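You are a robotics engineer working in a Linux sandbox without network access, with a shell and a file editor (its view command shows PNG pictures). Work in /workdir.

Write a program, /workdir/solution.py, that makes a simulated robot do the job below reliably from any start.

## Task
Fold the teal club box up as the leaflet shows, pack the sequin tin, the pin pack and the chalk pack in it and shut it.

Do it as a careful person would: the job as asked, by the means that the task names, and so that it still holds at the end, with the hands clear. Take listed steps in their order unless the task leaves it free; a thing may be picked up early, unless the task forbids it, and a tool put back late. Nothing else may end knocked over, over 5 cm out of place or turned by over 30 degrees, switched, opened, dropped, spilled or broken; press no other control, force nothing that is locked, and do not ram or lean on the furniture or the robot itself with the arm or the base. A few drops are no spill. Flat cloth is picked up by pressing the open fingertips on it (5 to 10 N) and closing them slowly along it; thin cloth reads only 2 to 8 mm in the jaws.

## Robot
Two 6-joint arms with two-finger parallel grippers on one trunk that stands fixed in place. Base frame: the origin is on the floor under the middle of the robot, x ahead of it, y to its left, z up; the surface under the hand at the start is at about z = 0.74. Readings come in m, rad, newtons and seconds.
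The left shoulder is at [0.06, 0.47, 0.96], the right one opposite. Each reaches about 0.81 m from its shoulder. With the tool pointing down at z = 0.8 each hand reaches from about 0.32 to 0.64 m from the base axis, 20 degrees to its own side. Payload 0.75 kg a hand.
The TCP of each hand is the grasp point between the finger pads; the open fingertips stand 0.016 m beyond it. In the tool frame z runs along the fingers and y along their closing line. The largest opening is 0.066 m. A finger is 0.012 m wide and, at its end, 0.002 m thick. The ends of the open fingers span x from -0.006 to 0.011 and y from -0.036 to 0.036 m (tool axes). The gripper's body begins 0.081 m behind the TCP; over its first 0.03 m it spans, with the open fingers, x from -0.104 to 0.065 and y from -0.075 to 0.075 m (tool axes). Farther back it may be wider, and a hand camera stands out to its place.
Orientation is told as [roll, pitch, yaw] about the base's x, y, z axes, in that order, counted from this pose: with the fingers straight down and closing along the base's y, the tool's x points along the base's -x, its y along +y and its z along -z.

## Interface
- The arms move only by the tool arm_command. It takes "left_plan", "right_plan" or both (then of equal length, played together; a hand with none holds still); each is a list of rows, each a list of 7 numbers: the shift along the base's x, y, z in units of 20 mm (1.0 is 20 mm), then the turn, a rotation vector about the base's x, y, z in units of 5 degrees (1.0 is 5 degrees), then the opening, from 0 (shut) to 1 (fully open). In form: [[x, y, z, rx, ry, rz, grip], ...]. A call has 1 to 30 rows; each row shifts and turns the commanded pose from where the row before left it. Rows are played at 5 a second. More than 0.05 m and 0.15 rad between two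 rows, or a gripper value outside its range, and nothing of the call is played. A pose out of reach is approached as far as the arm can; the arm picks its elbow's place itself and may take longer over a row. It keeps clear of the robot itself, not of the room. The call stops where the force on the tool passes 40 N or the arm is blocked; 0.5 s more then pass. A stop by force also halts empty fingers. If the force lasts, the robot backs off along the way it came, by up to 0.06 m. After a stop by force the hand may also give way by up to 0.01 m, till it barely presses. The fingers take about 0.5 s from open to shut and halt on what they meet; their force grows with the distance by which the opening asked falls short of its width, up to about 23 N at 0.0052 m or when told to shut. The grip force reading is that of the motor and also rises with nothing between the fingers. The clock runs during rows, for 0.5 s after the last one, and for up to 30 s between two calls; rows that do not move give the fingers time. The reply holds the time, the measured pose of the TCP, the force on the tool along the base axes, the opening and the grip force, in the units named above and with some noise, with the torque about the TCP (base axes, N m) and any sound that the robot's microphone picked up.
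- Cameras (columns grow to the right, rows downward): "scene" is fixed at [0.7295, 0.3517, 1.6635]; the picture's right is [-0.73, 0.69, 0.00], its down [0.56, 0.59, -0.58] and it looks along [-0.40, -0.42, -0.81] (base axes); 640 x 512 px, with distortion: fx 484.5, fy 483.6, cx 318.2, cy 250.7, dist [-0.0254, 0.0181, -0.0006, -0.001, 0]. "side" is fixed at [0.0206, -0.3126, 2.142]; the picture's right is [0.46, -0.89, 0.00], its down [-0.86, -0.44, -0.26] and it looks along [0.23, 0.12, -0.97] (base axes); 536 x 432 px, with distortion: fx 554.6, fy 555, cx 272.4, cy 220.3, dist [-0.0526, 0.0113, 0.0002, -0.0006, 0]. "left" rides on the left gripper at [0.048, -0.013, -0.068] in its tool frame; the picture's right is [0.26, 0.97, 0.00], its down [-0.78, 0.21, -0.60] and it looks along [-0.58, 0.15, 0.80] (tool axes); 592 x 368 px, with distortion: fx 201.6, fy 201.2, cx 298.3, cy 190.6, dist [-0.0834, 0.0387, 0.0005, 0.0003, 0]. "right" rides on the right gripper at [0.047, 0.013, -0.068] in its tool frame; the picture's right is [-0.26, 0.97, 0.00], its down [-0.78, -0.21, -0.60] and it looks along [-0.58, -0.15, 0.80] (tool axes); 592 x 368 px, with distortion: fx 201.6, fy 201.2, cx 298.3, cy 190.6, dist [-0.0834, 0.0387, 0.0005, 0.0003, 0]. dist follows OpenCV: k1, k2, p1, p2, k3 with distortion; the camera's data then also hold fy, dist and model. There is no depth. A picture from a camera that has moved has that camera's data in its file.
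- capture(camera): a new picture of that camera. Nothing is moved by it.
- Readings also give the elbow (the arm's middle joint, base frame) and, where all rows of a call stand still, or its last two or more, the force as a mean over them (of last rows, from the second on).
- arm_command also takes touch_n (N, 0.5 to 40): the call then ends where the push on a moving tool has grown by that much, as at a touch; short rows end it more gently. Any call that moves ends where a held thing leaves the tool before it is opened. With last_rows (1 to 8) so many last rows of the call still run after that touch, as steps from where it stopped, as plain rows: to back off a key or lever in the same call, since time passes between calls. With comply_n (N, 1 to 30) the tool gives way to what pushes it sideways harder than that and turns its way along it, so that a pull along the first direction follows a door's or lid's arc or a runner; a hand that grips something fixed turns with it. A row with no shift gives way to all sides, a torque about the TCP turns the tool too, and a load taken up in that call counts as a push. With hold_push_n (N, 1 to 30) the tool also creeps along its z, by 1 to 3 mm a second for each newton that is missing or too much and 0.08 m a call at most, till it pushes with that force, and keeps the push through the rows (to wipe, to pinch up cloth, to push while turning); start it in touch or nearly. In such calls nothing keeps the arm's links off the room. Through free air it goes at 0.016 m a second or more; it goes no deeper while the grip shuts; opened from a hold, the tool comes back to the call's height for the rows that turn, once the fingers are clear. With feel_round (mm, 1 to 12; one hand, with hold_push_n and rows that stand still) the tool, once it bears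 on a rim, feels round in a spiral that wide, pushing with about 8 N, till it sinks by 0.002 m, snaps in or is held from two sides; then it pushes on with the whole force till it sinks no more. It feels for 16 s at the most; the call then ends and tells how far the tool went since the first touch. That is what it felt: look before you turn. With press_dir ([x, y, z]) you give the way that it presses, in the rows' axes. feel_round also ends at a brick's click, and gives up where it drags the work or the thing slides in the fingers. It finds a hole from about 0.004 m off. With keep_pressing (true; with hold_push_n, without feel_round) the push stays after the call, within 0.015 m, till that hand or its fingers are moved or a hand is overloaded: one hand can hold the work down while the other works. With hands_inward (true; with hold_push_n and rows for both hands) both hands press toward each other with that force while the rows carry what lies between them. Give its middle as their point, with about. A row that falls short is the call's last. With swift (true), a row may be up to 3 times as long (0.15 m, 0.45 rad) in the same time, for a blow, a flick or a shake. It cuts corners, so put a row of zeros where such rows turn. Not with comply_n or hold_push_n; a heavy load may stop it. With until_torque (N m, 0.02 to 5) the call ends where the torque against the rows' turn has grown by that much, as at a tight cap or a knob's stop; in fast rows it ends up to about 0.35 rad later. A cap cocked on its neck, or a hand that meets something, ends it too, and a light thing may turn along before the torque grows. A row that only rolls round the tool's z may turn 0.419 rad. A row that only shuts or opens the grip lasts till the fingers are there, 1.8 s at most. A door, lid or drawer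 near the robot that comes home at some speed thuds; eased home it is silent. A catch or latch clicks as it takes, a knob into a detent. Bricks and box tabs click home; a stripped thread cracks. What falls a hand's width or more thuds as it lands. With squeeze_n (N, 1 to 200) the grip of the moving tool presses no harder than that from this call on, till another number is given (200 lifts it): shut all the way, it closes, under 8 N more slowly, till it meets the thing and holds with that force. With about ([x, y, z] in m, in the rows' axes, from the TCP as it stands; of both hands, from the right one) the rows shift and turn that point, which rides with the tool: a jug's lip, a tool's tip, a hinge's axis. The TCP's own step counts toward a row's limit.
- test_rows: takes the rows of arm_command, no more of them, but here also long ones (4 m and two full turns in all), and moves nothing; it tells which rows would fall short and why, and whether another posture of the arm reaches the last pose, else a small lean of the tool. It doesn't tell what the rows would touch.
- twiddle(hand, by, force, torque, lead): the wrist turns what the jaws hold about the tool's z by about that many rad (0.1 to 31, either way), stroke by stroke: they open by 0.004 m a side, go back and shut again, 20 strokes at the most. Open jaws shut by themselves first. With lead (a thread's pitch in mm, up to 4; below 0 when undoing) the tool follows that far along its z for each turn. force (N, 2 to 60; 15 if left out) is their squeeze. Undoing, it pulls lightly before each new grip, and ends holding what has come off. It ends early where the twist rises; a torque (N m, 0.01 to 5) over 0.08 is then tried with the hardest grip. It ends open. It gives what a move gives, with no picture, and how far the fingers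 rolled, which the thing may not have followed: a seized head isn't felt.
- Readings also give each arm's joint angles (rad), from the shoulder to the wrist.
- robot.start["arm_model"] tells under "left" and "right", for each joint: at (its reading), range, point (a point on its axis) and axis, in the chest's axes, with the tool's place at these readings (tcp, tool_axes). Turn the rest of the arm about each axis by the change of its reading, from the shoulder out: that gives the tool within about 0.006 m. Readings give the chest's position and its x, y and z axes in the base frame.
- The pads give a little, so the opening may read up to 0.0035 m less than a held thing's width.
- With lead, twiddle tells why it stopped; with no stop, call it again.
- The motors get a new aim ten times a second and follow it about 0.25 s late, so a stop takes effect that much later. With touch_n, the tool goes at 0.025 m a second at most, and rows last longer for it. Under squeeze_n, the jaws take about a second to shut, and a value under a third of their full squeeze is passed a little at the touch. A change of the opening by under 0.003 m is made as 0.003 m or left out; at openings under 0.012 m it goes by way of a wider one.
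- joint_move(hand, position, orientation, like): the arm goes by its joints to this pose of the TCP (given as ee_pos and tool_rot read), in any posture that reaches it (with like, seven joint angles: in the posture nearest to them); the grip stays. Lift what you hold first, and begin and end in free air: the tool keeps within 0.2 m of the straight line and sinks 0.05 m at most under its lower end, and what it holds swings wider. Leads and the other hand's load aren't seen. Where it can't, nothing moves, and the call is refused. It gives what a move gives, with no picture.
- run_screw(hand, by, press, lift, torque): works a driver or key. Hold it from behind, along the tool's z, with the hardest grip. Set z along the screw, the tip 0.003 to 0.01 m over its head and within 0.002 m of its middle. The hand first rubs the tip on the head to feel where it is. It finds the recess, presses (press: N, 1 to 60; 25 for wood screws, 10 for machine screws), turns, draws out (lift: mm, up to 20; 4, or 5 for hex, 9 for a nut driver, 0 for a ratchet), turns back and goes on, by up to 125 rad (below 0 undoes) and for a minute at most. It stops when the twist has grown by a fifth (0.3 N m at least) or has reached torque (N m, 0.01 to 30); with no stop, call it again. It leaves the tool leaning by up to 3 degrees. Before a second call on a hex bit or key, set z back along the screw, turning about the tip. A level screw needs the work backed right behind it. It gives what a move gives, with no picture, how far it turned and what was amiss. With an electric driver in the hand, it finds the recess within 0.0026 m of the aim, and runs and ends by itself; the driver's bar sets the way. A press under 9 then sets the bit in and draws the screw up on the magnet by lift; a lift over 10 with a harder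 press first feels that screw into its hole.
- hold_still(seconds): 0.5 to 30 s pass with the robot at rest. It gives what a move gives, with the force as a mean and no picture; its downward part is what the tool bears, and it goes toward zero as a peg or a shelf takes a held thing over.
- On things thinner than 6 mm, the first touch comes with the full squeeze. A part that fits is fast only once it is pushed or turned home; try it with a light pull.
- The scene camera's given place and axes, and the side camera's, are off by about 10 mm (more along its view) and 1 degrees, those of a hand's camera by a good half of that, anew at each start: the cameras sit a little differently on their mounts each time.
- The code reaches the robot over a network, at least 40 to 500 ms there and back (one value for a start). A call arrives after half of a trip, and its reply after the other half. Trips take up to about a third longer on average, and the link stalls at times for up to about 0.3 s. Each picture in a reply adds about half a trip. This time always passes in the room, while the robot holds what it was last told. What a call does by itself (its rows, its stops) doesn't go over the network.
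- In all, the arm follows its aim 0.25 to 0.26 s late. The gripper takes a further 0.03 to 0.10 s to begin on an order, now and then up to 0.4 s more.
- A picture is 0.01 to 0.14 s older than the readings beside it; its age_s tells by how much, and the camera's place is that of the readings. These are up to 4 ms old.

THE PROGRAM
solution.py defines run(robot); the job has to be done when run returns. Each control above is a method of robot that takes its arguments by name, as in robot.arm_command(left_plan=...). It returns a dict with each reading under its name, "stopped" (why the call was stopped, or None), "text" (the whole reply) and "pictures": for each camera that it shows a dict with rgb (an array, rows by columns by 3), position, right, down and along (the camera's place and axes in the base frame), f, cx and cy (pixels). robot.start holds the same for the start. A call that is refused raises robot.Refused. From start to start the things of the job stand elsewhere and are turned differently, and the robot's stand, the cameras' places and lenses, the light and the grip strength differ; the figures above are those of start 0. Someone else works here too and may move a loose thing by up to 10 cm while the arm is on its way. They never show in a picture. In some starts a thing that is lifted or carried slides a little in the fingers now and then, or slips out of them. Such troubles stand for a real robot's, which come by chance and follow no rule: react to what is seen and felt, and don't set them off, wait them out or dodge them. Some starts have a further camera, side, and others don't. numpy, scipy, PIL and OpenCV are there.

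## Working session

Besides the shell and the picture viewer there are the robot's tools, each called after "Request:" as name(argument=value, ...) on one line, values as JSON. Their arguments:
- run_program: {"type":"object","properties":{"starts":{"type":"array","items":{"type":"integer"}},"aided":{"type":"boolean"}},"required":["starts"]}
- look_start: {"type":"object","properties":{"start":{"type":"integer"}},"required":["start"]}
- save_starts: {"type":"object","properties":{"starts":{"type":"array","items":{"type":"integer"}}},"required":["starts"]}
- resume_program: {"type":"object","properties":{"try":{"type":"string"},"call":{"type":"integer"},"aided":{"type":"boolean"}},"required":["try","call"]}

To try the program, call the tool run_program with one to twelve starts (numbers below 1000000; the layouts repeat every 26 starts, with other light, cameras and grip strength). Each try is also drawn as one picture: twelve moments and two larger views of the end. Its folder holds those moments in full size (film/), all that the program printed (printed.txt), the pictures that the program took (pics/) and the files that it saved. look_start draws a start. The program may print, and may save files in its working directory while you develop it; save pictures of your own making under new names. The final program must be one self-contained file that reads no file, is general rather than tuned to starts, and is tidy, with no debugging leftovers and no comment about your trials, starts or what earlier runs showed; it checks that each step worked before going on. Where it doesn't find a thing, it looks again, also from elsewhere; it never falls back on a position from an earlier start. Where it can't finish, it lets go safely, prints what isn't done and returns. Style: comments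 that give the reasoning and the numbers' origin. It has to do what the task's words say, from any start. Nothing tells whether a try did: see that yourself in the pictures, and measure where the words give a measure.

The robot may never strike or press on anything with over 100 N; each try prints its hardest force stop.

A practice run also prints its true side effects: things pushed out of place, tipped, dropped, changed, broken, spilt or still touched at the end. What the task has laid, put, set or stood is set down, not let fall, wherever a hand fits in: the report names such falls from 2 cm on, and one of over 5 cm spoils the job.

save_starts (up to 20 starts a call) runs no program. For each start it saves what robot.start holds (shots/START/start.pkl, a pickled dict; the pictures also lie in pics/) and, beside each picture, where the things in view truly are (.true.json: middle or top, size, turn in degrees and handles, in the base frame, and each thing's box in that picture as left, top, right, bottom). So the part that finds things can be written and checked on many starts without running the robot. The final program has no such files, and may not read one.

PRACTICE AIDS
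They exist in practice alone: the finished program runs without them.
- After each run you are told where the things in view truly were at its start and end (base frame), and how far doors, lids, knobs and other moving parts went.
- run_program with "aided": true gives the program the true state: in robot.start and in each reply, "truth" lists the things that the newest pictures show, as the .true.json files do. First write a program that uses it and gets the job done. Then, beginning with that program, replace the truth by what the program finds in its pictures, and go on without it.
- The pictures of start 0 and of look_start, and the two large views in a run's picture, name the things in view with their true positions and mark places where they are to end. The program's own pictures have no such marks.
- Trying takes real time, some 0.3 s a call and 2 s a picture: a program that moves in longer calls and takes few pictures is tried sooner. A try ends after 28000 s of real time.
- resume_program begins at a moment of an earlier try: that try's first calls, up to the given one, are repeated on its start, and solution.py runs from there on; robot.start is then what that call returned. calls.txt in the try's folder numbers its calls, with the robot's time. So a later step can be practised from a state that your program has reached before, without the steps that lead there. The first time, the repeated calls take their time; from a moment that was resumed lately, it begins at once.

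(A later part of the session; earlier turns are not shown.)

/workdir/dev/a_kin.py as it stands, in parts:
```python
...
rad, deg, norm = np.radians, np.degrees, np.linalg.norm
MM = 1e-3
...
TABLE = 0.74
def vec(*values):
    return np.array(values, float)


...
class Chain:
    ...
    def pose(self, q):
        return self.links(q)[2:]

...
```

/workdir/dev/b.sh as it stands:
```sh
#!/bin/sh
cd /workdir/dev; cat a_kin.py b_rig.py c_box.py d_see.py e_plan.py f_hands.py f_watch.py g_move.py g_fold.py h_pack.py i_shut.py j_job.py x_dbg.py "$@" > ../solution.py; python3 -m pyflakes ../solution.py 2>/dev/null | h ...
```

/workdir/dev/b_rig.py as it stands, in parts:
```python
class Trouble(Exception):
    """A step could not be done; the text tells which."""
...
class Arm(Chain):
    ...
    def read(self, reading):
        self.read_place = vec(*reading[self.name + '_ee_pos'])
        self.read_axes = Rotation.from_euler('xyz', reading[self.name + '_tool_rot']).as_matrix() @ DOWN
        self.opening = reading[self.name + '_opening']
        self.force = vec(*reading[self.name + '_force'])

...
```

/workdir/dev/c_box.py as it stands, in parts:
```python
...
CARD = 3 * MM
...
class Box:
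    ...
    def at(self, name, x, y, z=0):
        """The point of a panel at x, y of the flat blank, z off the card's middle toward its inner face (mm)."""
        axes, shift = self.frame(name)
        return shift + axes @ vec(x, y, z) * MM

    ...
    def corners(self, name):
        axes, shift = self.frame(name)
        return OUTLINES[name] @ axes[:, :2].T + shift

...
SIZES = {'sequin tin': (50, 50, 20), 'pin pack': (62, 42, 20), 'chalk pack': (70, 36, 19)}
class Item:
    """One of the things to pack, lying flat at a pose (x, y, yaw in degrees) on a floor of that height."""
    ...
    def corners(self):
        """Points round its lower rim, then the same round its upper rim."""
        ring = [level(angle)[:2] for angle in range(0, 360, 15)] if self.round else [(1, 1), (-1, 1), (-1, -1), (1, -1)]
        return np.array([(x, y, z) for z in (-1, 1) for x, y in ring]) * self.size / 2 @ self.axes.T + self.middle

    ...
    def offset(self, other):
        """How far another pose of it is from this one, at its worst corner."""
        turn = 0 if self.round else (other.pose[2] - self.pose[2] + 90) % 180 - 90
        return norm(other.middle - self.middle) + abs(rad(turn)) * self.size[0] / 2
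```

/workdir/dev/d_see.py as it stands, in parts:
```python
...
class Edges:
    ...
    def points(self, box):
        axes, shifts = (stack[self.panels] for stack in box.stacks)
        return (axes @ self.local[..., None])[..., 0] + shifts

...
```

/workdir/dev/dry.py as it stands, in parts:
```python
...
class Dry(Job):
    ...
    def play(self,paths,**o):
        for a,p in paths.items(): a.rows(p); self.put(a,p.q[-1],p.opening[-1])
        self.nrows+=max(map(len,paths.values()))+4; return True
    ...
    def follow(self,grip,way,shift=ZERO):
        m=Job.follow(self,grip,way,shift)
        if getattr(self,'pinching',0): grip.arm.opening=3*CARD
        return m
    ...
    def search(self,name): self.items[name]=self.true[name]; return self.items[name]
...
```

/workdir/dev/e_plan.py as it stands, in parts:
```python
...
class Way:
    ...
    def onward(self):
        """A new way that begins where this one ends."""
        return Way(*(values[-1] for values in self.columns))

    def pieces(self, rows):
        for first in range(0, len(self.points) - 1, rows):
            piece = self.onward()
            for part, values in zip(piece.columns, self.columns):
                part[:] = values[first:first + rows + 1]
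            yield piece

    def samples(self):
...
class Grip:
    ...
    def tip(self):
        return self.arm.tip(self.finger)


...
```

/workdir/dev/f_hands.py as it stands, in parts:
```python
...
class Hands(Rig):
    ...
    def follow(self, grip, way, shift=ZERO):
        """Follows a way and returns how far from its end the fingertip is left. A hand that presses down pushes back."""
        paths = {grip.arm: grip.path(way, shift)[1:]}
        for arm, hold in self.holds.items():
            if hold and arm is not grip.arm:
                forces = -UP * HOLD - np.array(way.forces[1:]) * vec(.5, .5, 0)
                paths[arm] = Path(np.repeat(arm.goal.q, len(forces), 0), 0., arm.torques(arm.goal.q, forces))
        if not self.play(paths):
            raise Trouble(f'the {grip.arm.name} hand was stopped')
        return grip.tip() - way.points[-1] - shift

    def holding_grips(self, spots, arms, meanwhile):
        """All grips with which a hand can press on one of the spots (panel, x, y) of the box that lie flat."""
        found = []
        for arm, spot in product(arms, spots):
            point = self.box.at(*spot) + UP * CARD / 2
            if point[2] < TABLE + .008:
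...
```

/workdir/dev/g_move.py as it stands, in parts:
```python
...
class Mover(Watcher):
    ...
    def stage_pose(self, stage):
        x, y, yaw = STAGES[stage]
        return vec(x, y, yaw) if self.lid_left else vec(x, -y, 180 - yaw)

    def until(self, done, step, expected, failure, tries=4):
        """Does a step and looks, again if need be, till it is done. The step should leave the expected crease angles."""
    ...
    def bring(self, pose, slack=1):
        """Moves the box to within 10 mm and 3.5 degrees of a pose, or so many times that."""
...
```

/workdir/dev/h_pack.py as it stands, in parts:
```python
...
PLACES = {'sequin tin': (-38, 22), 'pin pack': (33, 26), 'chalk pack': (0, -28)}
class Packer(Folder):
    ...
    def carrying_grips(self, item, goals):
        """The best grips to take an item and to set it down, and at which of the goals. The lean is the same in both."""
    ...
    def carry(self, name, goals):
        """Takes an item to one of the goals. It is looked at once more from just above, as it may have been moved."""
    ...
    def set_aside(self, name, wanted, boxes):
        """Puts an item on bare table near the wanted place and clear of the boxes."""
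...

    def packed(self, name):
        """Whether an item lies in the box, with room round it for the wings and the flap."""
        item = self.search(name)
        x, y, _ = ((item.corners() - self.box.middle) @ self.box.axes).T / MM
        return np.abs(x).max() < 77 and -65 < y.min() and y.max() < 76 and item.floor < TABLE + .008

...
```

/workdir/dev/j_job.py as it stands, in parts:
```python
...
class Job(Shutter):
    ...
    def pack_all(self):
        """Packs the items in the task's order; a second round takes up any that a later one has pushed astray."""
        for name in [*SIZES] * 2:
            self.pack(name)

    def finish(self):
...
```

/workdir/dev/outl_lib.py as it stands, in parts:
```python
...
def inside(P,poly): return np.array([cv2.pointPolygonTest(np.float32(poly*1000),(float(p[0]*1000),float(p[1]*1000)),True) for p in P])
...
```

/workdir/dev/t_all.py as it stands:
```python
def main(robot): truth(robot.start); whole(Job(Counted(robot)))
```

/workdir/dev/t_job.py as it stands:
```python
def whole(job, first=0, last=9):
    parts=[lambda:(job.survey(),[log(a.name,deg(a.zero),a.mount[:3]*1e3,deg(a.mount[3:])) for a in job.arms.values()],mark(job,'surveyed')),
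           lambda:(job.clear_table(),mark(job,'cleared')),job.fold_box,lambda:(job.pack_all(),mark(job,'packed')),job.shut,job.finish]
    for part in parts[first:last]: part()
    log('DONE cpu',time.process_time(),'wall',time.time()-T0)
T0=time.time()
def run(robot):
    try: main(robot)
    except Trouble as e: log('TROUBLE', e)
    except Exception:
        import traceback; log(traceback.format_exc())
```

```bash
cd /workdir/dev; grep -n 'class Item' -A48 c_box.py; grep -n '^def spot' -A45 d_see.py
```

```text
125:class Item:
126-    """One of the things to pack, lying flat at a pose (x, y, yaw in degrees) on a floor of that height."""
127-
128-    def __init__(self, name, pose, floor=TABLE):
129-        self.name, self.pose, self.floor = name, vec(*pose), floor
130-        self.size = vec(*SIZES[name]) * MM
131-        self.round = self.size[0] == self.size[1]
132-        self.axes = about(2, rad(pose[2]))
133-        self.middle = vec(*pose[:2], floor + self.size[2] / 2)
134-
135-    def corners(self):
136-        """Points round its lower rim, then the same round its upper rim."""
137-        ring = [level(angle)[:2] for angle in range(0, 360, 15)] if self.round else [(1, 1), (-1, 1), (-1, -1), (1, -1)]
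138-        return np.array([(x, y, z) for z in (-1, 1) for x, y in ring]) * self.size / 2 @ self.axes.T + self.middle
139-
140-    def distance(self, points):
141-        x, y, z = np.moveaxis(np.abs((points - self.middle) @ self.axes), -1, 0)
142-        local = np.stack([np.hypot(x, y), 0 * y, z] if self.round else [x, y, z], -1)
143-        return norm(np.maximum(local - self.size / 2, 0), axis=-1)
144-
145-    def offset(self, other):
146-        """How far another pose of it is from this one, at its worst corner."""
147-        turn = 0 if self.round else (other.pose[2] - self.pose[2] + 90) % 180 - 90
148-        return norm(other.middle - self.middle) + abs(rad(turn)) * self.size[0] / 2
338:def spot(view, name, box):
339-    """How well the best match for an item in a picture fits (1 at most), and the item there."""
340-    (low, high), pale = LOOKS[name][2:]
341-    hue, saturation, brightness = np.moveaxis(view.hsv, -1, 0)
342-    wood = np.median(np.r_[saturation[view.wooden], [.4] * 2000])
343-    coloured = np.float32(((hue - low) % 360 < high - low) & (saturation > pale * wood) & (brightness > 75))
344-    height = SIZES[name][2] * MM
345-    flat = view.laid_flat(coloured, height)
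346-    if flat.sum() < 30:
347-        return 0, None
348-    _, (x, y, yaw) = best_match(name, flat, MAP_POINTS, steps(0, 165, 15), REACHABLE & view.resolves(MAP_POINTS))
349-    floor = TABLE + CARD * (box.distance(vec(x, y, TABLE + CARD)) < .002)
350-    points = np.dstack([square(60, MM) + (x, y), np.full((121, 121), floor + height)])
351-    flat = cv2.remap(coloured, np.float32(view.pixels(points)), None, cv2.INTER_LINEAR)
352-    fit, pose = best_match(name, flat, points, yaw + steps(-14, 14, 1), np.abs(square(60, 1)).max(-1) < 12)
353-    return fit, Item(name, pose, floor)
```

```bash
cd /workdir/dev; python3 - <<'E'
s=open('h_pack.py').read()
i=s.index("    def packed(self, name):")
s=s[:i]+'''    def place_of(self, name):
        x, y = PLACES[name]
        return Item(name, (*self.box.at('base', x if self.lid_left else -x, y)[:2], self.box.pose[2]), TABLE + CARD)

    def packed(self, name, leeway):
        """Whether an item lies in the box, that near to its place and with room round it for the wings and the flap."""
        item = self.search(name)
        x, y, _ = ((item.corners() - self.box.middle) @ self.box.axes).T / MM
        return (np.abs(x).max() < 77 and -65 < y.min() and y.max() < 76 and item.floor > TABLE
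                and item.offset(self.place_of(name)) < leeway)

    def pack(self, name, leeway):
        def step():
            self.bring(self.stage_pose('shut'), 1 if self.setbacks else 2)
            item = self.search(name)
            try:
                self.carrying_grips(item, [self.place_of(name)])
            except Trouble:
                self.set_aside(name, vec(.42, np.copysign(.36, item.pose[1]), TABLE), [self.box])
            self.carry(name, [self.place_of(name)])
        self.until(lambda: self.packed(name, leeway), step, {}, f'the {name} is not in the box', 5)
'''
open('h_pack.py','w').write(s)
s=open('j_job.py').read()
s=s.replace('''        """Packs the items in the task's order; a second round takes up any that a later one has pushed astray."""
        for name in [*SIZES] * 2:
            self.pack(name)
''','''        """Packs the items in the task's order, each within 20 mm of its place if that can be done, so as to leave room
        for the next. A second round makes sure that they all lie inside."""
        for name in SIZES:
            with suppress(Trouble):
                self.pack(name, .02)
        for name in SIZES:
            self.pack(name, np.inf)
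''')
open('j_job.py','w').write(s)
s=open('e_plan.py').read()
s=s.replace('''    def pieces(self, rows):
        for first in range(0, len(self.points) - 1, rows):
            piece = self.onward()
            for part, values in zip(piece.columns, self.columns):
                part[:] = values[first:first + rows + 1]
            yield piece
''','''    def piece(self, first, rows):
        piece = self.onward()
        for part, values in zip(piece.columns, self.columns):
            part[:] = values[first:first + rows + 1]
        return piece

    def pieces(self, rows):
        return [self.piece(first, rows) for first in range(0, len(self.points) - 1, rows)]
''')
open('e_plan.py','w').write(s)
s=open('f_hands.py').read()
s=s.replace('''        if not self.play(paths):
            raise Trouble(f'the {grip.arm.name} hand was stopped')
        return grip.tip() - way.points[-1] - shift
''','''        if not self.play(paths):
            if grip.arm.load is not None or 'left the tool' not in str(self.reply['stopped']):
                raise Trouble(f'the {grip.arm.name} hand was stopped')
            # Card that has brushed both fingers counts as a held thing, and its leaving stops the call; nothing is amiss.
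            row = max(norm(np.array(way.points) + shift - grip.tip(), axis=1).argmin(), 1)
            if row < len(way.points) - 1:
                return self.follow(grip, way.piece(row, len(way.points)), shift)
        return grip.tip() - way.points[-1] - shift
''')
open('f_hands.py','w').write(s)
E
./b.sh t_job.py t_all.py; (echo 0 3 8 19 | xargs -n1 -P 2 sh -c 'python3 dry.py $0 > /tmp/dry_$0.txt 2>&1'); for i in 0 3 8 19; do echo "$i: $(grep -c . /tmp/dry_$i.txt) $(grep 'TROUBLE\|Error\|missing\|SETB' /tmp/dry_$i.txt) $(grep '===' /tmp/dry_$i.txt | tail -1)"; done
```

```text
0: 53  === shut cpu 21.44 rows 4392
3: 53  === shut cpu 20.78 rows 4308
8: 53  === shut cpu 20.66 rows 4255
19: 53  === shut cpu 21.55 rows 4354
```

Request:
run_program(starts=[120,121,122,124,125,126,127,129,130,134,132,144], aided=true)

```text
start 120: the program ran to its end; ended at 1512 s after 601 calls; force stops 0; side effects: none; picture: runs/076_start120/film.png
truly, at the start (base frame, m): teal club box middle [0.437, -0.161, 0.741], turned -4.0 degrees; sequin tin middle [0.456, -0.418, 0.75], turned 27.0 degrees; teal club box inside top [0.437, -0.16, 0.743], turned -4.0 degrees; pin pack middle [0.637, -0.31, 0.75], turned -154.0 degrees; chalk pack middle [0.588, 0.22, 0.749], turned -140.0 degrees; teal club box inner wall middle [0.425, -0.321, 0.741], turned to 0.0 degrees (shut 90.0, open 0.0); teal club box wall top middle [0.427, -0.294, 0.741], turned to -0.0 degrees (shut 90.0, open 0.0); teal club box front wall middle [0.429, -0.267, 0.741], turned to -0.0 degrees (shut 90.0, open 0.0); teal club box right front ear middle [0.539, -0.277, 0.741], turned to -0.0 degrees (shut 90.0, open 0.0); teal club box left front ear middle [0.319, -0.26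, 0.741], turned to -0.0 degrees (shut 90.0, open 0.0); teal club box left back ear middle [0.335, -0.048, 0.741], turned to 0.0 degrees (shut 90.0, open 0.0); teal club box left lid wing middle [0.353, 0.055, 0.741], turned to 0.0 degrees (shut 90.0, open 0.0); teal club box right side middle [0.548, -0.17, 0.741], turned to 0.0 degrees (shut 90.0, open 0.0); teal club box left side middle [0.327, -0.153, 0.741], turned to 0.0 degrees (shut 90.0, open 0.0); teal club box lid middle [0.453, 0.044, 0.741], turned to 0.0 degrees (shut 90.0, open 0.0); teal club box back wall middle [0.445, -0.056, 0.741], turned to -0.0 degrees (shut 90.0, open 0.0)
truly, at the end (base frame, m): teal club box middle [0.406, -0.007, 0.741], turned 4.0 degrees; sequin tin middle [0.362, 0.01, 0.753], turned -175.0 degrees; teal club box inside top [0.406, -0.006, 0.743], turned 4.0 degrees; pin pack middle [0.442, 0.022, 0.753], turned -177.0 degrees; chalk pack middle [0.408, -0.036, 0.752], turned -175.0 degrees; white lead middle [0.48, 0.503, 0.743]; white plug middle [0.459, 0.599, 0.746], turned 0.0 degrees; white plug middle [0.501, 0.599, 0.746], turned 0.0 degrees; teal club box wall top middle [0.411, -0.086, 0.79], turned to 80.3 degrees (shut 90.0, open 0.0); teal club box left front ear middle [0.354, -0.089, 0.766], turned to 89.6 degrees (shut 90.0, open 0.0); teal club box front wall middle [0.411, -0.089, 0.766], turned to 89.5 degrees (shut 90.0, open 0.0); teal club box inner wall middle [0.411, -0.082, 0.767], turned to 98.7 degrees (shut 90.0, open 0.0); teal club box lid flap middle [0.41, -0.077, 0.763], turned to 84.8 degrees (shut 90.0, open 0.0); teal club box right front ear middle [0.468, -0.082, 0.765], turned to 89.6 degrees (shut 90.0, open 0.0); teal club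 box back wall middle [0.401, 0.075, 0.766], turned to 87.5 degrees (shut 90.0, open 0.0); teal club box left back ear middle [0.341, 0.067, 0.766], turned to 89.4 degrees (shut 90.0, open 0.0)
truly, parts that move: teal club box inner wall turns from 90 (shut) to 0 (open) degrees: 0 at the start, 0 to 109.2 on the way, 98.7 at the end; teal club box wall top turns from 90 (shut) to 0 (open) degrees: -0 at the start, -0 to 97.9 on the way, 80.3 at the end; teal club box front wall turns from 90 (shut) to 0 (open) degrees: -0 at the start, -0 to 93.9 on the way, 89.5 at the end; teal club box right front ear turns from 90 (shut) to 0 (open) degrees: -0 at the start, -47.2 to 137.1 on the way, 89.6 at the end; teal club box left front ear turns from 90 (shut) to 0 (open) degrees: -0 at the start, -55.2 to 141.5 on the way, 89.6 at the end; teal club box left back ear turns from 90 (shut) to 0 (open) degrees: 0 at the start, -55.2 to 157.6 on the way, 89.4 at the end; teal club box left lid wing turns from 90 (shut) to 0 (open) degrees: 0 at the start, -1.1 to 152.3 on the way, 89 at the end; teal club box right side turns from 90 (shut) to 0 (open) degrees: 0 at the start, 0 to 151.8 on the way, 90.1 at the end

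start 121: the program ran to its end; ended at 1529 s after 614 calls; force stops 0; side effects: none; picture: runs/076_start121/film.png
truly, at the start (base frame, m): teal club box middle [0.478, -0.173, 0.741], turned 28.0 degrees; sequin tin middle [0.408, -0.541, 0.75], turned 129.0 degrees; teal club box inside top [0.477, -0.172, 0.743], turned 28.0 degrees; pin pack middle [0.579, -0.518, 0.75], turned -174.0 degrees; chalk pack middle [0.451, 0.25, 0.749], turned -149.0 degrees; teal club box left lid wing middle [0.292, -0.034, 0.741], turned to 0.0 degrees (shut 90.0, open 0.0); teal club box lid middle [0.382, 0.01, 0.741], turned to -0.0 degrees (shut 90.0, open 0.0); teal club box lid flap middle [0.337, 0.094, 0.741], turned to 0.0 degrees (shut 90.0, open 0.0); teal club box left back ear middle [0.331, -0.131, 0.741], turned to 0.0 degrees (shut 90.0, open 0.0); teal club box back wall middle [0.429, -0.079, 0.741], turned to -0.0 degrees (shut 90.0, open 0.0); teal club box right lid wing middle [0.469, 0.059, 0.741], turned to 0.0 degrees (shut 90.0, open 0.0); teal club box left front ear middle [0.43, -0.32, 0.741], turned to -0.0 degrees (shut 90.0, open 0.0); teal club box left side middle [0.38, -0.225, 0.741], turned to 0.0 degrees (shut 90.0, open 0.0); teal club box right back ear middle [0.527, -0.029, 0.741], turned to 0.0 degrees (shut 90.0, open 0.0); teal club box inner wall middle [0.552, -0.315, 0.741], turned to 0.0 degrees (shut 90.0, open 0.0); teal club box wall top middle [0.54, -0.291, 0.741], turned to -0.0 degrees (shut 90.0, open 0.0)
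truly, at the end (base frame, m): teal club box middle [0.402, -0.004, 0.741], turned 2.0 degrees; teal club box inside top [0.402, -0.002, 0.743], turned 2.0 degrees; pin pack middle [0.435, 0.022, 0.753], turned -178.0 degrees; chalk pack middle [0.402, -0.035, 0.752], turned 3.0 degrees; white lead middle [0.48, 0.503, 0.743]; teal club box wall top middle [0.405, -0.083, 0.79], turned to 80.4 degrees (shut 90.0, open 0.0); teal club box left front ear middle [0.348, -0.085, 0.765], turned to 89.6 degrees (shut 90.0, open 0.0); teal club box front wall middle [0.405, -0.086, 0.766], turned to 89.5 degrees (shut 90.0, open 0.0); teal club box inner wall middle [0.405, -0.079, 0.767], turned to 98.6 degrees (shut 90.0, open 0.0); teal club box lid flap middle [0.405, -0.074, 0.763], turned to 84.8 degrees (shut 90.0, open 0.0); teal club box back wall middle [0.398, 0.078, 0.766], turned to 87.5 degrees (shut 90.0, open 0.0); teal club box left back ear middle [0.34, 0.072, 0.765], turned to 89.6 degrees (shut 90.0, open 0.0); teal club box right front ear middle [0.462, -0.08, 0.766], turned to 89.6 degrees (shut 90.0, open 0.0); teal club box right back ear middle [0.458, 0.077, 0.766], turned to 89.4 degrees (shut 90.0, open 0.0); teal club box left side middle [0.316, -0.008, 0.766], turned to 91.4 degrees (shut 90.0, open 0.0); teal club box left lid wing middle [0.319, -0.003, 0.768], turned to 89.0 degrees (shut 90.0, open 0.0)
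truly, parts that move: teal club box left lid wing turns from 90 (shut) to 0 (open) degrees: 0 at the start, 0 to 152.4 on the way, 89 at the end; teal club box lid turns from 90 (shut) to 0 (open) degrees: -0 at the start, -0.1 to 94.9 on the way, 94.9 at the end; teal club box lid flap turns from 90 (shut) to 0 (open) degrees: 0 at the start, 0 to 120.5 on the way, 84.8 at the end; teal club box left back ear turns from 90 (shut) to 0 (open) degrees: 0 at the start, -69 to 160.7 on the way, 89.6 at the end; teal club box back wall turns from 90 (shut) to 0 (open) degrees: -0 at the start, -1.1 to 90.6 on the way, 87.5 at the end; teal club box right lid wing turns from 90 (shut) to 0 (open) degrees: 0 at the start, 0 to 155.4 on the way, 90.3 at the end; teal club box left front ear turns from 90 (shut) to 0 (open) degrees: -0 at the start, -69.1 to 139.5 on the way, 89.6 at the end; teal club box left side turns from 90 (shut) to 0 (open) degrees: 0 at the start, 0 to 158 on the way, 91.4 at the end

start 122: the program ran to its end; ended at 1597 s after 657 calls; force stops 1, the hardest at 43 N; side effects: none; picture: runs/076_start122/film.png
truly, at the start (base frame, m): teal club box middle [0.384, -0.129, 0.741], turned -34.0 degrees; sequin tin middle [0.358, -0.469, 0.75], turned 83.0 degrees; teal club box inside top [0.385, -0.128, 0.743], turned -34.0 degrees; pin pack middle [0.577, -0.511, 0.75], turned 0.0 degrees; chalk pack middle [0.432, 0.224, 0.749], turned 64.0 degrees; teal club box right front ear middle [0.415, -0.281, 0.741], turned to -0.0 degrees (shut 90.0, open 0.0); teal club box inner wall middle [0.294, -0.262, 0.741], turned to 0.0 degrees (shut 90.0, open 0.0); teal club box wall top middle [0.309, -0.239, 0.741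], turned to -0.0 degrees (shut 90.0, open 0.0); teal club box front wall middle [0.325, -0.217, 0.741], turned to -0.0 degrees (shut 90.0, open 0.0); teal club box left back ear middle [0.353, 0.02, 0.741], turned to 0.0 degrees (shut 90.0, open 0.0); teal club box left side middle [0.293, -0.067, 0.741], turned to 0.0 degrees (shut 90.0, open 0.0); teal club box right side middle [0.476, -0.192, 0.741], turned to 0.0 degrees (shut 90.0, open 0.0); teal club box back wall middle [0.444, -0.042, 0.741], turned to -0.0 degrees (shut 90.0, open 0.0); teal club box left lid wing middle [0.42, 0.1, 0.741], turned to 0.0 degrees (shut 90.0, open 0.0); teal club box left front ear middle [0.232, -0.156, 0.741], turned to -0.0 degrees (shut 90.0, open 0.0); teal club box lid middle [0.501, 0.041, 0.741], turned to 0.0 degrees (shut 90.0, open 0.0)
truly, at the end (base frame, m): teal club box middle [0.401, -0.076, 0.742], turned 3.0 degrees; sequin tin middle [0.358, -0.469, 0.75], turned 83.0 degrees; teal club box inside top [0.401, -0.075, 0.743], turned 3.0 degrees; pin pack middle [0.577, -0.511, 0.75], turned 0.0 degrees; chalk pack middle [0.454, 0.33, 0.749], turned -1.0 degrees; teal club box inner wall middle [0.405, -0.166, 0.796], turned to 71.7 degrees (shut 90.0, open 0.0); teal club box right side middle [0.489, -0.072, 0.766], turned to 85.9 degrees (shut 90.0, open 0.0); teal club box right front ear middle [0.464, -0.154, 0.768], turned to 84.3 degrees (shut 90.0, open 0.0); teal club box wall top middle [0.407, -0.187, 0.783], turned to 32.9 degrees (shut 90.0, open 0.0); teal club box right back ear middle [0.458, 0.003, 0.767], turned to 93.4 degrees (shut 90.0, open 0.0); teal club box right lid wing middle [0.49, 0.138, 0.742], turned to 0.1 degrees (shut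 90.0, open 0.0); teal club box front wall middle [0.406, -0.173, 0.761], turned to 52.6 degrees (shut 90.0, open 0.0); teal club box lid middle [0.39, 0.13, 0.742], turned to -0.2 degrees (shut 90.0, open 0.0); teal club box left front ear middle [0.346, -0.161, 0.768], turned to 84.0 degrees (shut 90.0, open 0.0); teal club box back wall middle [0.395, 0.029, 0.742], turned to 0.1 degrees (shut 90.0, open 0.0); teal club box left side middle [0.312, -0.081, 0.766], turned to 85.6 degrees (shut 90.0, open 0.0)
truly, parts that move: teal club box right front ear turns from 90 (shut) to 0 (open) degrees: -0 at the start, -35.7 to 142.8 on the way, 84.3 at the end; teal club box inner wall turns from 90 (shut) to 0 (open) degrees: 0 at the start, -0.1 to 122.7 on the way, 71.7 at the end; teal club box wall top turns from 90 (shut) to 0 (open) degrees: -0 at the start, -0 to 60.4 on the way, 32.9 at the end; teal club box front wall turns from 90 (shut) to 0 (open) degrees: -0 at the start, -0 to 95.4 on the way, 52.6 at the end; teal club box left back ear turns from 90 (shut) to 0 (open) degrees: 0 at the start, -28.8 to 154.4 on the way, 86.2 at the end; teal club box left side turns from 90 (shut) to 0 (open) degrees: 0 at the start, 0 to 147 on the way, 85.6 at the end; teal club box right side turns from 90 (shut) to 0 (open) degrees: 0 at the start, 0 to 148.8 on the way, 85.9 at the end; teal club box back wall turns from 90 (shut) to 0 (open) degrees: -0 at the start, -0.6 to 1.1 on the way, 0.1 at the end

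start 124: the program ran to its end; ended at 1534 s after 621 calls; force stops 0; side effects: none; picture: runs/076_start124/film.png
truly, at the start (base frame, m): teal club box middle [0.484, -0.12, 0.741], turned 14.0 degrees; sequin tin middle [0.405, -0.396, 0.75], turned 79.0 degrees; teal club box inside top [0.483, -0.118, 0.743], turned 14.0 degrees; pin pack middle [0.462, -0.481, 0.75], turned -162.0 degrees; chalk pack middle [0.511, 0.246, 0.749], turned -18.0 degrees; teal club box left back ear middle [0.351, -0.045, 0.741], turned to 0.0 degrees (shut 90.0, open 0.0); teal club box left lid wing middle [0.335, 0.058, 0.741], turned to 0.0 degrees (shut 90.0, open 0.0); teal club box left front ear middle [0.403, -0.251, 0.741], turned to -0.0 degrees (shut 90.0, open 0.0); teal club box back wall middle [0.458, -0.017, 0.741], turned to -0.0 degrees (shut 90.0, open 0.0); teal club box lid middle [0.433, 0.08, 0.741], turned to 0.0 degrees (shut 90.0, open 0.0); teal club box inner wall middle [0.523, -0.275, 0.741], turned to 0.0 degrees (shut 90.0, open 0.0); teal club box wall top middle [0.517, -0.249, 0.741], turned to -0.0 degrees (shut 90.0, open 0.0); teal club box left side middle [0.377, -0.147, 0.741], turned to 0.0 degrees (shut 90.0, open 0.0); teal club box front wall middle [0.51, -0.222, 0.741], turned to -0.0 degrees (shut 90.0, open 0.0); teal club box lid flap middle [0.409, 0.173, 0.741], turned to 0.0 degrees (shut 90.0, open 0.0); teal club box right lid wing middle [0.529, 0.108, 0.741], turned to 0.0 degrees (shut 90.0, open 0.0)
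truly, at the end (base frame, m): teal club box middle [0.403, -0.008, 0.741], turned 2.0 degrees; sequin tin middle [0.363, 0.01, 0.753], turned -179.0 degrees; teal club box inside top [0.403, -0.007, 0.743], turned 2.0 degrees; pin pack middle [0.434, 0.018, 0.753], turned 1.0 degrees; chalk pack middle [0.397, -0.038, 0.752], turned -178.0 degrees; white lead middle [0.43, 0.503, 0.743]; white plug middle [0.409, 0.599, 0.746], turned 0.0 degrees; teal club box wall top middle [0.405, -0.087, 0.79], turned to 80.5 degrees (shut 90.0, open 0.0); teal club box left front ear middle [0.348, -0.088, 0.766], turned to 89.6 degrees (shut 90.0, open 0.0); teal club box front wall middle [0.405, -0.09, 0.766], turned to 89.5 degrees (shut 90.0, open 0.0); teal club box inner wall middle [0.405, -0.083, 0.767], turned to 98.6 degrees (shut 90.0, open 0.0); teal club box lid flap middle [0.405, -0.079, 0.763], turned to 84.8 degrees (shut 90.0, open 0.0); teal club box left back ear middle [0.341, 0.068, 0.765], turned to 89.4 degrees (shut 90.0, open 0.0); teal club box back wall middle [0.4, 0.074, 0.766], turned to 87.5 degrees (shut 90.0, open 0.0); teal club box right front ear middle [0.462, -0.085, 0.766], turned to 89.6 degrees (shut 90.0, open 0.0); teal club box right back ear middle [0.46, 0.072, 0.766], turned to 89.7 degrees (shut 90.0, open 0.0)
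truly, parts that move: teal club box left back ear turns from 90 (shut) to 0 (open) degrees: 0 at the start, -61.8 to 162.4 on the way, 89.4 at the end; teal club box left lid wing turns from 90 (shut) to 0 (open) degrees: 0 at the start, 0 to 150.3 on the way, 87.8 at the end; teal club box left front ear turns from 90 (shut) to 0 (open) degrees: -0 at the start, -61.8 to 137.5 on the way, 89.6 at the end; teal club box back wall turns from 90 (shut) to 0 (open) degrees: -0 at the start, -0.9 to 90.6 on the way, 87.5 at the end; teal club box lid turns from 90 (shut) to 0 (open) degrees: 0 at the start, -0.1 to 94.9 on the way, 94.9 at the end; teal club box inner wall turns from 90 (shut) to 0 (open) degrees: 0 at the start, -0.7 to 107.5 on the way, 98.6 at the end; teal club box wall top turns from 90 (shut) to 0 (open) degrees: -0 at the start, -0 to 98.1 on the way, 80.5 at the end; teal club box left side turns from 90 (shut) to 0 (open) degrees: 0 at the start, 0 to 155.8 on the way, 90 at the end

start 125: the program ran to its end; ended at 1439 s after 594 calls; force stops 0; side effects: none; picture: runs/076_start125/film.png
truly, at the start (base frame, m): teal club box middle [0.516, -0.18, 0.741], turned 12.0 degrees; sequin tin middle [0.595, -0.446, 0.75], turned -40.0 degrees; teal club box inside top [0.516, -0.178, 0.743], turned 12.0 degrees; pin pack middle [0.384, -0.461, 0.75], turned 176.0 degrees; chalk pack middle [0.522, 0.271, 0.749], turned -13.0 degrees; teal club box left lid wing middle [0.375, 0.004, 0.741], turned to 0.0 degrees (shut 90.0, open 0.0); teal club box left front ear middle [0.43, -0.308, 0.741], turned to -0.0 degrees (shut 90.0, open 0.0); teal club box inner wall middle [0.549, -0.337, 0.741], turned to 0.0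 degrees (shut 90.0, open 0.0); teal club box lid middle [0.474, 0.022, 0.741], turned to 0.0 degrees (shut 90.0, open 0.0); teal club box wall top middle [0.544, -0.31, 0.741], turned to -0.0 degrees (shut 90.0, open 0.0); teal club box left back ear middle [0.386, -0.1, 0.741], turned to 0.0 degrees (shut 90.0, open 0.0); teal club box lid flap middle [0.454, 0.116, 0.741], turned to 0.0 degrees (shut 90.0, open 0.0); teal club box front wall middle [0.538, -0.283, 0.741], turned to -0.0 degrees (shut 90.0, open 0.0); teal club box back wall middle [0.494, -0.076, 0.741], turned to -0.0 degrees (shut 90.0, open 0.0); teal club box left side middle [0.408, -0.203, 0.741], turned to 0.0 degrees (shut 90.0, open 0.0); teal club box right lid wing middle [0.571, 0.046, 0.741], turned to 0.0 degrees (shut 90.0, open 0.0)
truly, at the end (base frame, m): teal club box middle [0.401, -0.006, 0.741], turned 3.0 degrees; sequin tin middle [0.361, 0.013, 0.753], turned 3.0 degrees; teal club box inside top [0.401, -0.005, 0.743], turned 3.0 degrees; pin pack middle [0.427, 0.02, 0.753], turned 2.0 degrees; chalk pack middle [0.4, -0.033, 0.752], turned -177.0 degrees; white lead middle [0.48, 0.503, 0.743]; white plug middle [0.459, 0.599, 0.746], turned 0.0 degrees; white plug middle [0.501, 0.599, 0.746], turned 0.0 degrees; teal club box wall top middle [0.405, -0.085, 0.79], turned to 80.2 degrees (shut 90.0, open 0.0); teal club box left front ear middle [0.348, -0.088, 0.766], turned to 89.6 degrees (shut 90.0, open 0.0); teal club box front wall middle [0.405, -0.088, 0.766], turned to 89.5 degrees (shut 90.0, open 0.0); teal club box inner wall middle [0.405, -0.081, 0.767], turned to 98.9 degrees (shut 90.0, open 0.0); teal club box back wall middle [0.396, 0.076, 0.766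], turned to 87.6 degrees (shut 90.0, open 0.0); teal club box left back ear middle [0.337, 0.069, 0.766], turned to 89.4 degrees (shut 90.0, open 0.0); teal club box lid flap middle [0.405, -0.077, 0.763], turned to 84.9 degrees (shut 90.0, open 0.0); teal club box right front ear middle [0.462, -0.082, 0.766], turned to 89.6 degrees (shut 90.0, open 0.0)
truly, parts that move: teal club box left lid wing turns from 90 (shut) to 0 (open) degrees: 0 at the start, 0 to 153.9 on the way, 89.6 at the end; teal club box left front ear turns from 90 (shut) to 0 (open) degrees: -0 at the start, -43.4 to 152.1 on the way, 89.6 at the end; teal club box inner wall turns from 90 (shut) to 0 (open) degrees: 0 at the start, -0.2 to 107.6 on the way, 98.9 at the end; teal club box lid turns from 90 (shut) to 0 (open) degrees: 0 at the start, -0.2 to 94.9 on the way, 94.9 at the end; teal club box wall top turns from 90 (shut) to 0 (open) degrees: -0 at the start, -0 to 98.1 on the way, 80.2 at the end; teal club box left back ear turns from 90 (shut) to 0 (open) degrees: 0 at the start, -43.3 to 170.2 on the way, 89.4 at the end; teal club box lid flap turns from 90 (shut) to 0 (open) degrees: 0 at the start, 0 to 117.1 on the way, 84.9 at the end; teal club box front wall turns from 90 (shut) to 0 (open) degrees: -0 at the start, -0 to 96.6 on the way, 89.5 at the end

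start 126: the program ran to its end; ended at 1521 s after 537 calls; force stops 0; side effects: none; picture: runs/076_start126/film.png
truly, at the start (base frame, m): teal club box middle [0.42, -0.209, 0.741], turned -10.0 degrees; sequin tin middle [0.451, -0.476, 0.75], turned -163.0 degrees; teal club box inside top [0.42, -0.208, 0.743], turned -10.0 degrees; pin pack middle [0.539, -0.426, 0.75], turned 174.0 degrees; chalk pack middle [0.355, 0.224, 0.749], turned 108.0 degrees; teal club box left lid wing middle [0.356, 0.014, 0.741], turned to 0.0 degrees (shut 90.0, open 0.0); teal club box left back ear middle [0.329, -0.087, 0.741], turned to 0.0 degrees (shut 90.0, open 0.0); teal club box inner wall middle [0.393, -0.367, 0.741], turned to 0.0 degrees (shut 90.0, open 0.0); teal club box wall top middle [0.398, -0.34, 0.741], turned to -0.0 degrees (shut 90.0, open 0.0); teal club box left front ear middle [0.293, -0.297, 0.741], turned to -0.0 degrees (shut 90.0, open 0.0); teal club box front wall middle [0.402, -0.313, 0.741], turned to -0.0 degrees (shut 90.0, open 0.0); teal club box lid middle [0.455, -0.006, 0.741], turned to 0.0 degrees (shut 90.0, open 0.0); teal club box back wall middle [0.438, -0.105, 0.741], turned to -0.0 degrees (shut 90.0, open 0.0); teal club box left side middle [0.311, -0.191, 0.741], turned to 0.0 degrees (shut 90.0, open 0.0); teal club box right front ear middle [0.511, -0.334, 0.741], turned to -0.0 degrees (shut 90.0, open 0.0); teal club box lid flap middle [0.471, 0.089, 0.741], turned to 0.0 degrees (shut 90.0, open 0.0)
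truly, at the end (base frame, m): teal club box middle [0.413, 0.004, 0.741], turned 4.0 degrees; teal club box inside top [0.413, 0.006, 0.743], turned 4.0 degrees; pin pack middle [0.445, 0.028, 0.753], turned -176.0 degrees; chalk pack middle [0.414, -0.03, 0.752], turned -176.0 degrees; white lead middle [0.43, 0.453, 0.743]; white plug middle [0.409, 0.549, 0.746], turned 0.0 degrees; white plug middle [0.451, 0.549, 0.746], turned 0.0 degrees; teal club box wall top middle [0.418, -0.074, 0.79], turned to 80.8 degrees (shut 90.0, open 0.0); teal club box left front ear middle [0.361, -0.077, 0.765], turned to 89.6 degrees (shut 90.0, open 0.0); teal club box front wall middle [0.418, -0.077, 0.766], turned to 89.5 degrees (shut 90.0, open 0.0); teal club box left back ear middle [0.349, 0.079, 0.765], turned to 89.4 degrees (shut 90.0, open 0.0); teal club box back wall middle [0.408, 0.087, 0.766], turned to 87.5 degrees (shut 90.0, open 0.0); teal club box inner wall middle [0.418, -0.07, 0.767], turned to 98.3 degrees (shut 90.0, open 0.0); teal club box lid flap middle [0.417, -0.066, 0.763], turned to 84.8 degrees (shut 90.0, open 0.0); teal club box right back ear middle [0.467, 0.087, 0.765], turned to 89.5 degrees (shut 90.0, open 0.0); teal club box right front ear middle [0.475, -0.07, 0.766], turned to 89.6 degrees (shut 90.0, open 0.0)
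truly, parts that move: teal club box left lid wing turns from 90 (shut) to 0 (open) degrees: 0 at the start, 0 to 152.3 on the way, 89 at the end; teal club box left back ear turns from 90 (shut) to 0 (open) degrees: 0 at the start, -42.8 to 159.8 on the way, 89.4 at the end; teal club box inner wall turns from 90 (shut) to 0 (open) degrees: 0 at the start, -0.6 to 109.4 on the way, 98.3 at the end; teal club box wall top turns from 90 (shut) to 0 (open) degrees: -0 at the start, -0 to 98.1 on the way, 80.8 at the end; teal club box left front ear turns from 90 (shut) to 0 (open) degrees: -0 at the start, -42.8 to 148 on the way, 89.6 at the end; teal club box front wall turns from 90 (shut) to 0 (open) degrees: -0 at the start, -0 to 95.9 on the way, 89.5 at the end; teal club box lid turns from 90 (shut) to 0 (open) degrees: 0 at the start, -0.1 to 94.9 on the way, 94.9 at the end; teal club box back wall turns from 90 (shut) to 0 (open) degrees: -0 at the start, -0.9 to 90.6 on the way, 87.5 at the end

start 127: the program ran to its end; ended at 1442 s after 527 calls; force stops 0; side effects: none; picture: runs/076_start127/film.png
truly, at the start (base frame, m): teal club box middle [0.392, -0.147, 0.741], turned -6.0 degrees; sequin tin middle [0.558, -0.383, 0.75], turned -59.0 degrees; teal club box inside top [0.392, -0.145, 0.743], turned -6.0 degrees; pin pack middle [0.311, -0.419, 0.75], turned -86.0 degrees; chalk pack middle [0.303, 0.243, 0.749], turned -34.0 degrees; teal club box back wall middle [0.403, -0.042, 0.741], turned to -0.0 degrees (shut 90.0, open 0.0); teal club box left back ear middle [0.293, -0.031, 0.741], turned to 0.0 degrees (shut 90.0, open 0.0); teal club box lid middle [0.413, 0.058, 0.741], turned to 0.0 degrees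 (shut 90.0, open 0.0); teal club box left lid wing middle [0.313, 0.072, 0.741], turned to 0.0 degrees (shut 90.0, open 0.0); teal club box left side middle [0.282, -0.136, 0.741], turned to 0.0 degrees (shut 90.0, open 0.0); teal club box lid flap middle [0.422, 0.154, 0.741], turned to 0.0 degrees (shut 90.0, open 0.0); teal club box right lid wing middle [0.513, 0.051, 0.741], turned to 0.0 degrees (shut 90.0, open 0.0); teal club box right back ear middle [0.512, -0.053, 0.741], turned to 0.0 degrees (shut 90.0, open 0.0); teal club box inner wall middle [0.376, -0.306, 0.741], turned to 0.0 degrees (shut 90.0, open 0.0); teal club box wall top middle [0.378, -0.279, 0.741], turned to -0.0 degrees (shut 90.0, open 0.0); teal club box front wall middle [0.381, -0.252, 0.741], turned to -0.0 degrees (shut 90.0, open 0.0)
truly, at the end (base frame, m): teal club box middle [0.402, -0.015, 0.741], turned 0.0 degrees; sequin tin middle [0.363, 0.005, 0.753], turned -2.0 degrees; teal club box inside top [0.402, -0.013, 0.743], turned 0.0 degrees; pin pack middle [0.435, 0.008, 0.753], turned -1.0 degrees; chalk pack middle [0.402, -0.046, 0.752], turned -180.0 degrees; white lead middle [0.38, 0.503, 0.743]; white plug middle [0.359, 0.599, 0.746], turned 0.0 degrees; white plug middle [0.401, 0.599, 0.746], turned 0.0 degrees; teal club box wall top middle [0.402, -0.093, 0.79], turned to 81.1 degrees (shut 90.0, open 0.0); teal club box left front ear middle [0.344, -0.093, 0.766], turned to 89.6 degrees (shut 90.0, open 0.0); teal club box front wall middle [0.402, -0.097, 0.766], turned to 89.5 degrees (shut 90.0, open 0.0); teal club box inner wall middle [0.402, -0.09, 0.767], turned to 97.9 degrees (shut 90.0, open 0.0); teal club box lid flap middle [0.402, -0.085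, 0.763], turned to 84.8 degrees (shut 90.0, open 0.0); teal club box right front ear middle [0.459, -0.094, 0.766], turned to 89.6 degrees (shut 90.0, open 0.0); teal club box left back ear middle [0.343, 0.064, 0.766], turned to 89.4 degrees (shut 90.0, open 0.0); teal club box back wall middle [0.403, 0.068, 0.766], turned to 87.5 degrees (shut 90.0, open 0.0)
truly, parts that move: teal club box back wall turns from 90 (shut) to 0 (open) degrees: -0 at the start, -0.6 to 90.6 on the way, 87.5 at the end; teal club box left back ear turns from 90 (shut) to 0 (open) degrees: 0 at the start, -36.5 to 157.5 on the way, 89.4 at the end; teal club box lid turns from 90 (shut) to 0 (open) degrees: 0 at the start, -0.1 to 94.9 on the way, 94.9 at the end; teal club box left lid wing turns from 90 (shut) to 0 (open) degrees: 0 at the start, 0 to 148.3 on the way, 87.8 at the end; teal club box left side turns from 90 (shut) to 0 (open) degrees: 0 at the start, 0 to 148.8 on the way, 89.8 at the end; teal club box lid flap turns from 90 (shut) to 0 (open) degrees: 0 at the start, 0 to 117.6 on the way, 84.8 at the end; teal club box right lid wing turns from 90 (shut) to 0 (open) degrees: 0 at the start, 0 to 152.3 on the way, 88.7 at the end; teal club box right back ear turns from 90 (shut) to 0 (open) degrees: 0 at the start, -43.5 to 166.7 on the way, 89.4 at the end

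start 129: the program ran to its end; ended at 1562 s after 627 calls; force stops 0; side effects: none; picture: runs/076_start129/film.png
truly, at the start (base frame, m): teal club box middle [0.446, -0.134, 0.741], turned -8.0 degrees; sequin tin middle [0.51, -0.388, 0.75], turned 45.0 degrees; teal club box inside top [0.446, -0.132, 0.743], turned -8.0 degrees; pin pack middle [0.412, -0.476, 0.75], turned 164.0 degrees; chalk pack middle [0.398, 0.255, 0.749], turned 94.0 degrees; teal club box left back ear middle [0.351, -0.014, 0.741], turned to 0.0 degrees (shut 90.0, open 0.0); teal club box left lid wing middle [0.376, 0.088, 0.741], turned to 0.0 degrees (shut 90.0, open 0.0); teal club box left side middle [0.336, -0.118, 0.741], turned to 0.0 degrees (shut 90.0, open 0.0); teal club box inner wall middle [0.423, -0.292, 0.741], turned to 0.0 degrees (shut 90.0, open 0.0); teal club box back wall middle [0.461, -0.029, 0.741], turned to -0.0 degrees (shut 90.0, open 0.0); teal club box wall top middle [0.427, -0.265, 0.741], turned to -0.0 degrees (shut 90.0, open 0.0); teal club box left front ear middle [0.321, -0.224, 0.741], turned to -0.0 degrees (shut 90.0, open 0.0); teal club box front wall middle [0.431, -0.238, 0.741], turned to -0.0 degrees (shut 90.0, open 0.0); teal club box lid middle [0.475, 0.071, 0.741], turned to 0.0 degrees (shut 90.0, open 0.0); teal club box right front ear middle [0.54, -0.256, 0.741], turned to -0.0 degrees (shut 90.0, open 0.0); teal club box lid flap middle [0.488, 0.166, 0.741], turned to 0.0 degrees (shut 90.0, open 0.0)
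truly, at the end (base frame, m): teal club box middle [0.402, -0.005, 0.741], turned 3.0 degrees; sequin tin middle [0.364, 0.013, 0.753], turned -174.0 degrees; teal club box inside top [0.402, -0.003, 0.743], turned 3.0 degrees; pin pack middle [0.432, 0.021, 0.753], turned 4.0 degrees; chalk pack middle [0.376, 0.247, 0.749], turned -1.0 degrees; teal club box lid flap middle [0.389, 0.239, 0.876], turned to 60.1 degrees (shut 90.0, open 0.0); teal club box right lid wing middle [0.475, 0.175, 0.829], turned to 89.3 degrees (shut 90.0, open 0.0); teal club box lid middle [0.392, 0.179, 0.812], turned to 4.3 degrees (shut 90.0, open 0.0); teal club box left lid wing middle [0.31, 0.166, 0.829], turned to 89.3 degrees (shut 90.0, open 0.0); teal club box left side middle [0.316, -0.01, 0.766], turned to 90.5 degrees (shut 90.0, open 0.0); teal club box left back ear middle [0.339, 0.071, 0.765], turned to 87.8 degrees (shut 90.0, open 0.0); teal club box left front ear middle [0.35, -0.087, 0.765], turned to 89.6 degrees (shut 90.0, open 0.0); teal club box right back ear middle [0.458, 0.073, 0.766], turned to 97.8 degrees (shut 90.0, open 0.0); teal club box wall top middle [0.407, -0.083, 0.79], turned to 80.2 degrees (shut 90.0, open 0.0); teal club box back wall middle [0.397, 0.097, 0.754], turned to 31.7 degrees (shut 90.0, open 0.0); teal club box inner wall middle [0.407, -0.08, 0.767], turned to 98.8 degrees (shut 90.0, open 0.0)
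truly, parts that move: teal club box left back ear turns from 90 (shut) to 0 (open) degrees: 0 at the start, -64.2 to 155.3 on the way, 87.8 at the end; teal club box left lid wing turns from 90 (shut) to 0 (open) degrees: 0 at the start, 0 to 152.2 on the way, 89.3 at the end; teal club box left side turns from 90 (shut) to 0 (open) degrees: 0 at the start, 0 to 156.5 on the way, 90.5 at the end; teal club box inner wall turns from 90 (shut) to 0 (open) degrees: 0 at the start, 0 to 109.6 on the way, 98.8 at the end; teal club box back wall turns from 90 (shut) to 0 (open) degrees: -0 at the start, -1.1 to 90.6 on the way, 31.7 at the end; teal club box wall top turns from 90 (shut) to 0 (open) degrees: -0 at the start, -0 to 98.2 on the way, 80.2 at the end; teal club box left front ear turns from 90 (shut) to 0 (open) degrees: -0 at the start, -64.3 to 148.4 on the way, 89.6 at the end; teal club box front wall turns from 90 (shut) to 0 (open) degrees: -0 at the start, -0.1 to 90.7 on the way, 89.5 at the end

start 130: the program ran to its end; ended at 1418 s after 596 calls; force stops 0; side effects: none; picture: runs/076_start130/film.png
truly, at the start (base frame, m): teal club box middle [0.394, -0.118, 0.741], turned -145.0 degrees; sequin tin middle [0.389, -0.507, 0.75], turned 45.0 degrees; teal club box inside top [0.395, -0.119, 0.743], turned -145.0 degrees; pin pack middle [0.337, -0.359, 0.75], turned 28.0 degrees; chalk pack middle [0.395, 0.308, 0.749], turned -115.0 degrees; teal club box inner wall middle [0.303, 0.014, 0.741], turned to 0.0 degrees (shut 90.0, open 0.0); teal club box wall top middle [0.319, -0.008, 0.741], turned to -0.0 degrees (shut 90.0, open 0.0); teal club box front wall middle [0.334, -0.031, 0.741], turned to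 -0.0 degrees (shut 90.0, open 0.0); teal club box right front ear middle [0.242, -0.093, 0.741], turned to -0.0 degrees (shut 90.0, open 0.0); teal club box left front ear middle [0.424, 0.033, 0.741], turned to -0.0 degrees (shut 90.0, open 0.0); teal club box right side middle [0.303, -0.181, 0.741], turned to 0.0 degrees (shut 90.0, open 0.0); teal club box left side middle [0.485, -0.055, 0.741], turned to 0.0 degrees (shut 90.0, open 0.0); teal club box right lid wing middle [0.431, -0.347, 0.741], turned to 0.0 degrees (shut 90.0, open 0.0); teal club box back wall middle [0.455, -0.205, 0.741], turned to -0.0 degrees (shut 90.0, open 0.0); teal club box right back ear middle [0.364, -0.267, 0.741], turned to 0.0 degrees (shut 90.0, open 0.0); teal club box left back ear middle [0.545, -0.142, 0.741], turned to 0.0 degrees (shut 90.0, open 0.0)
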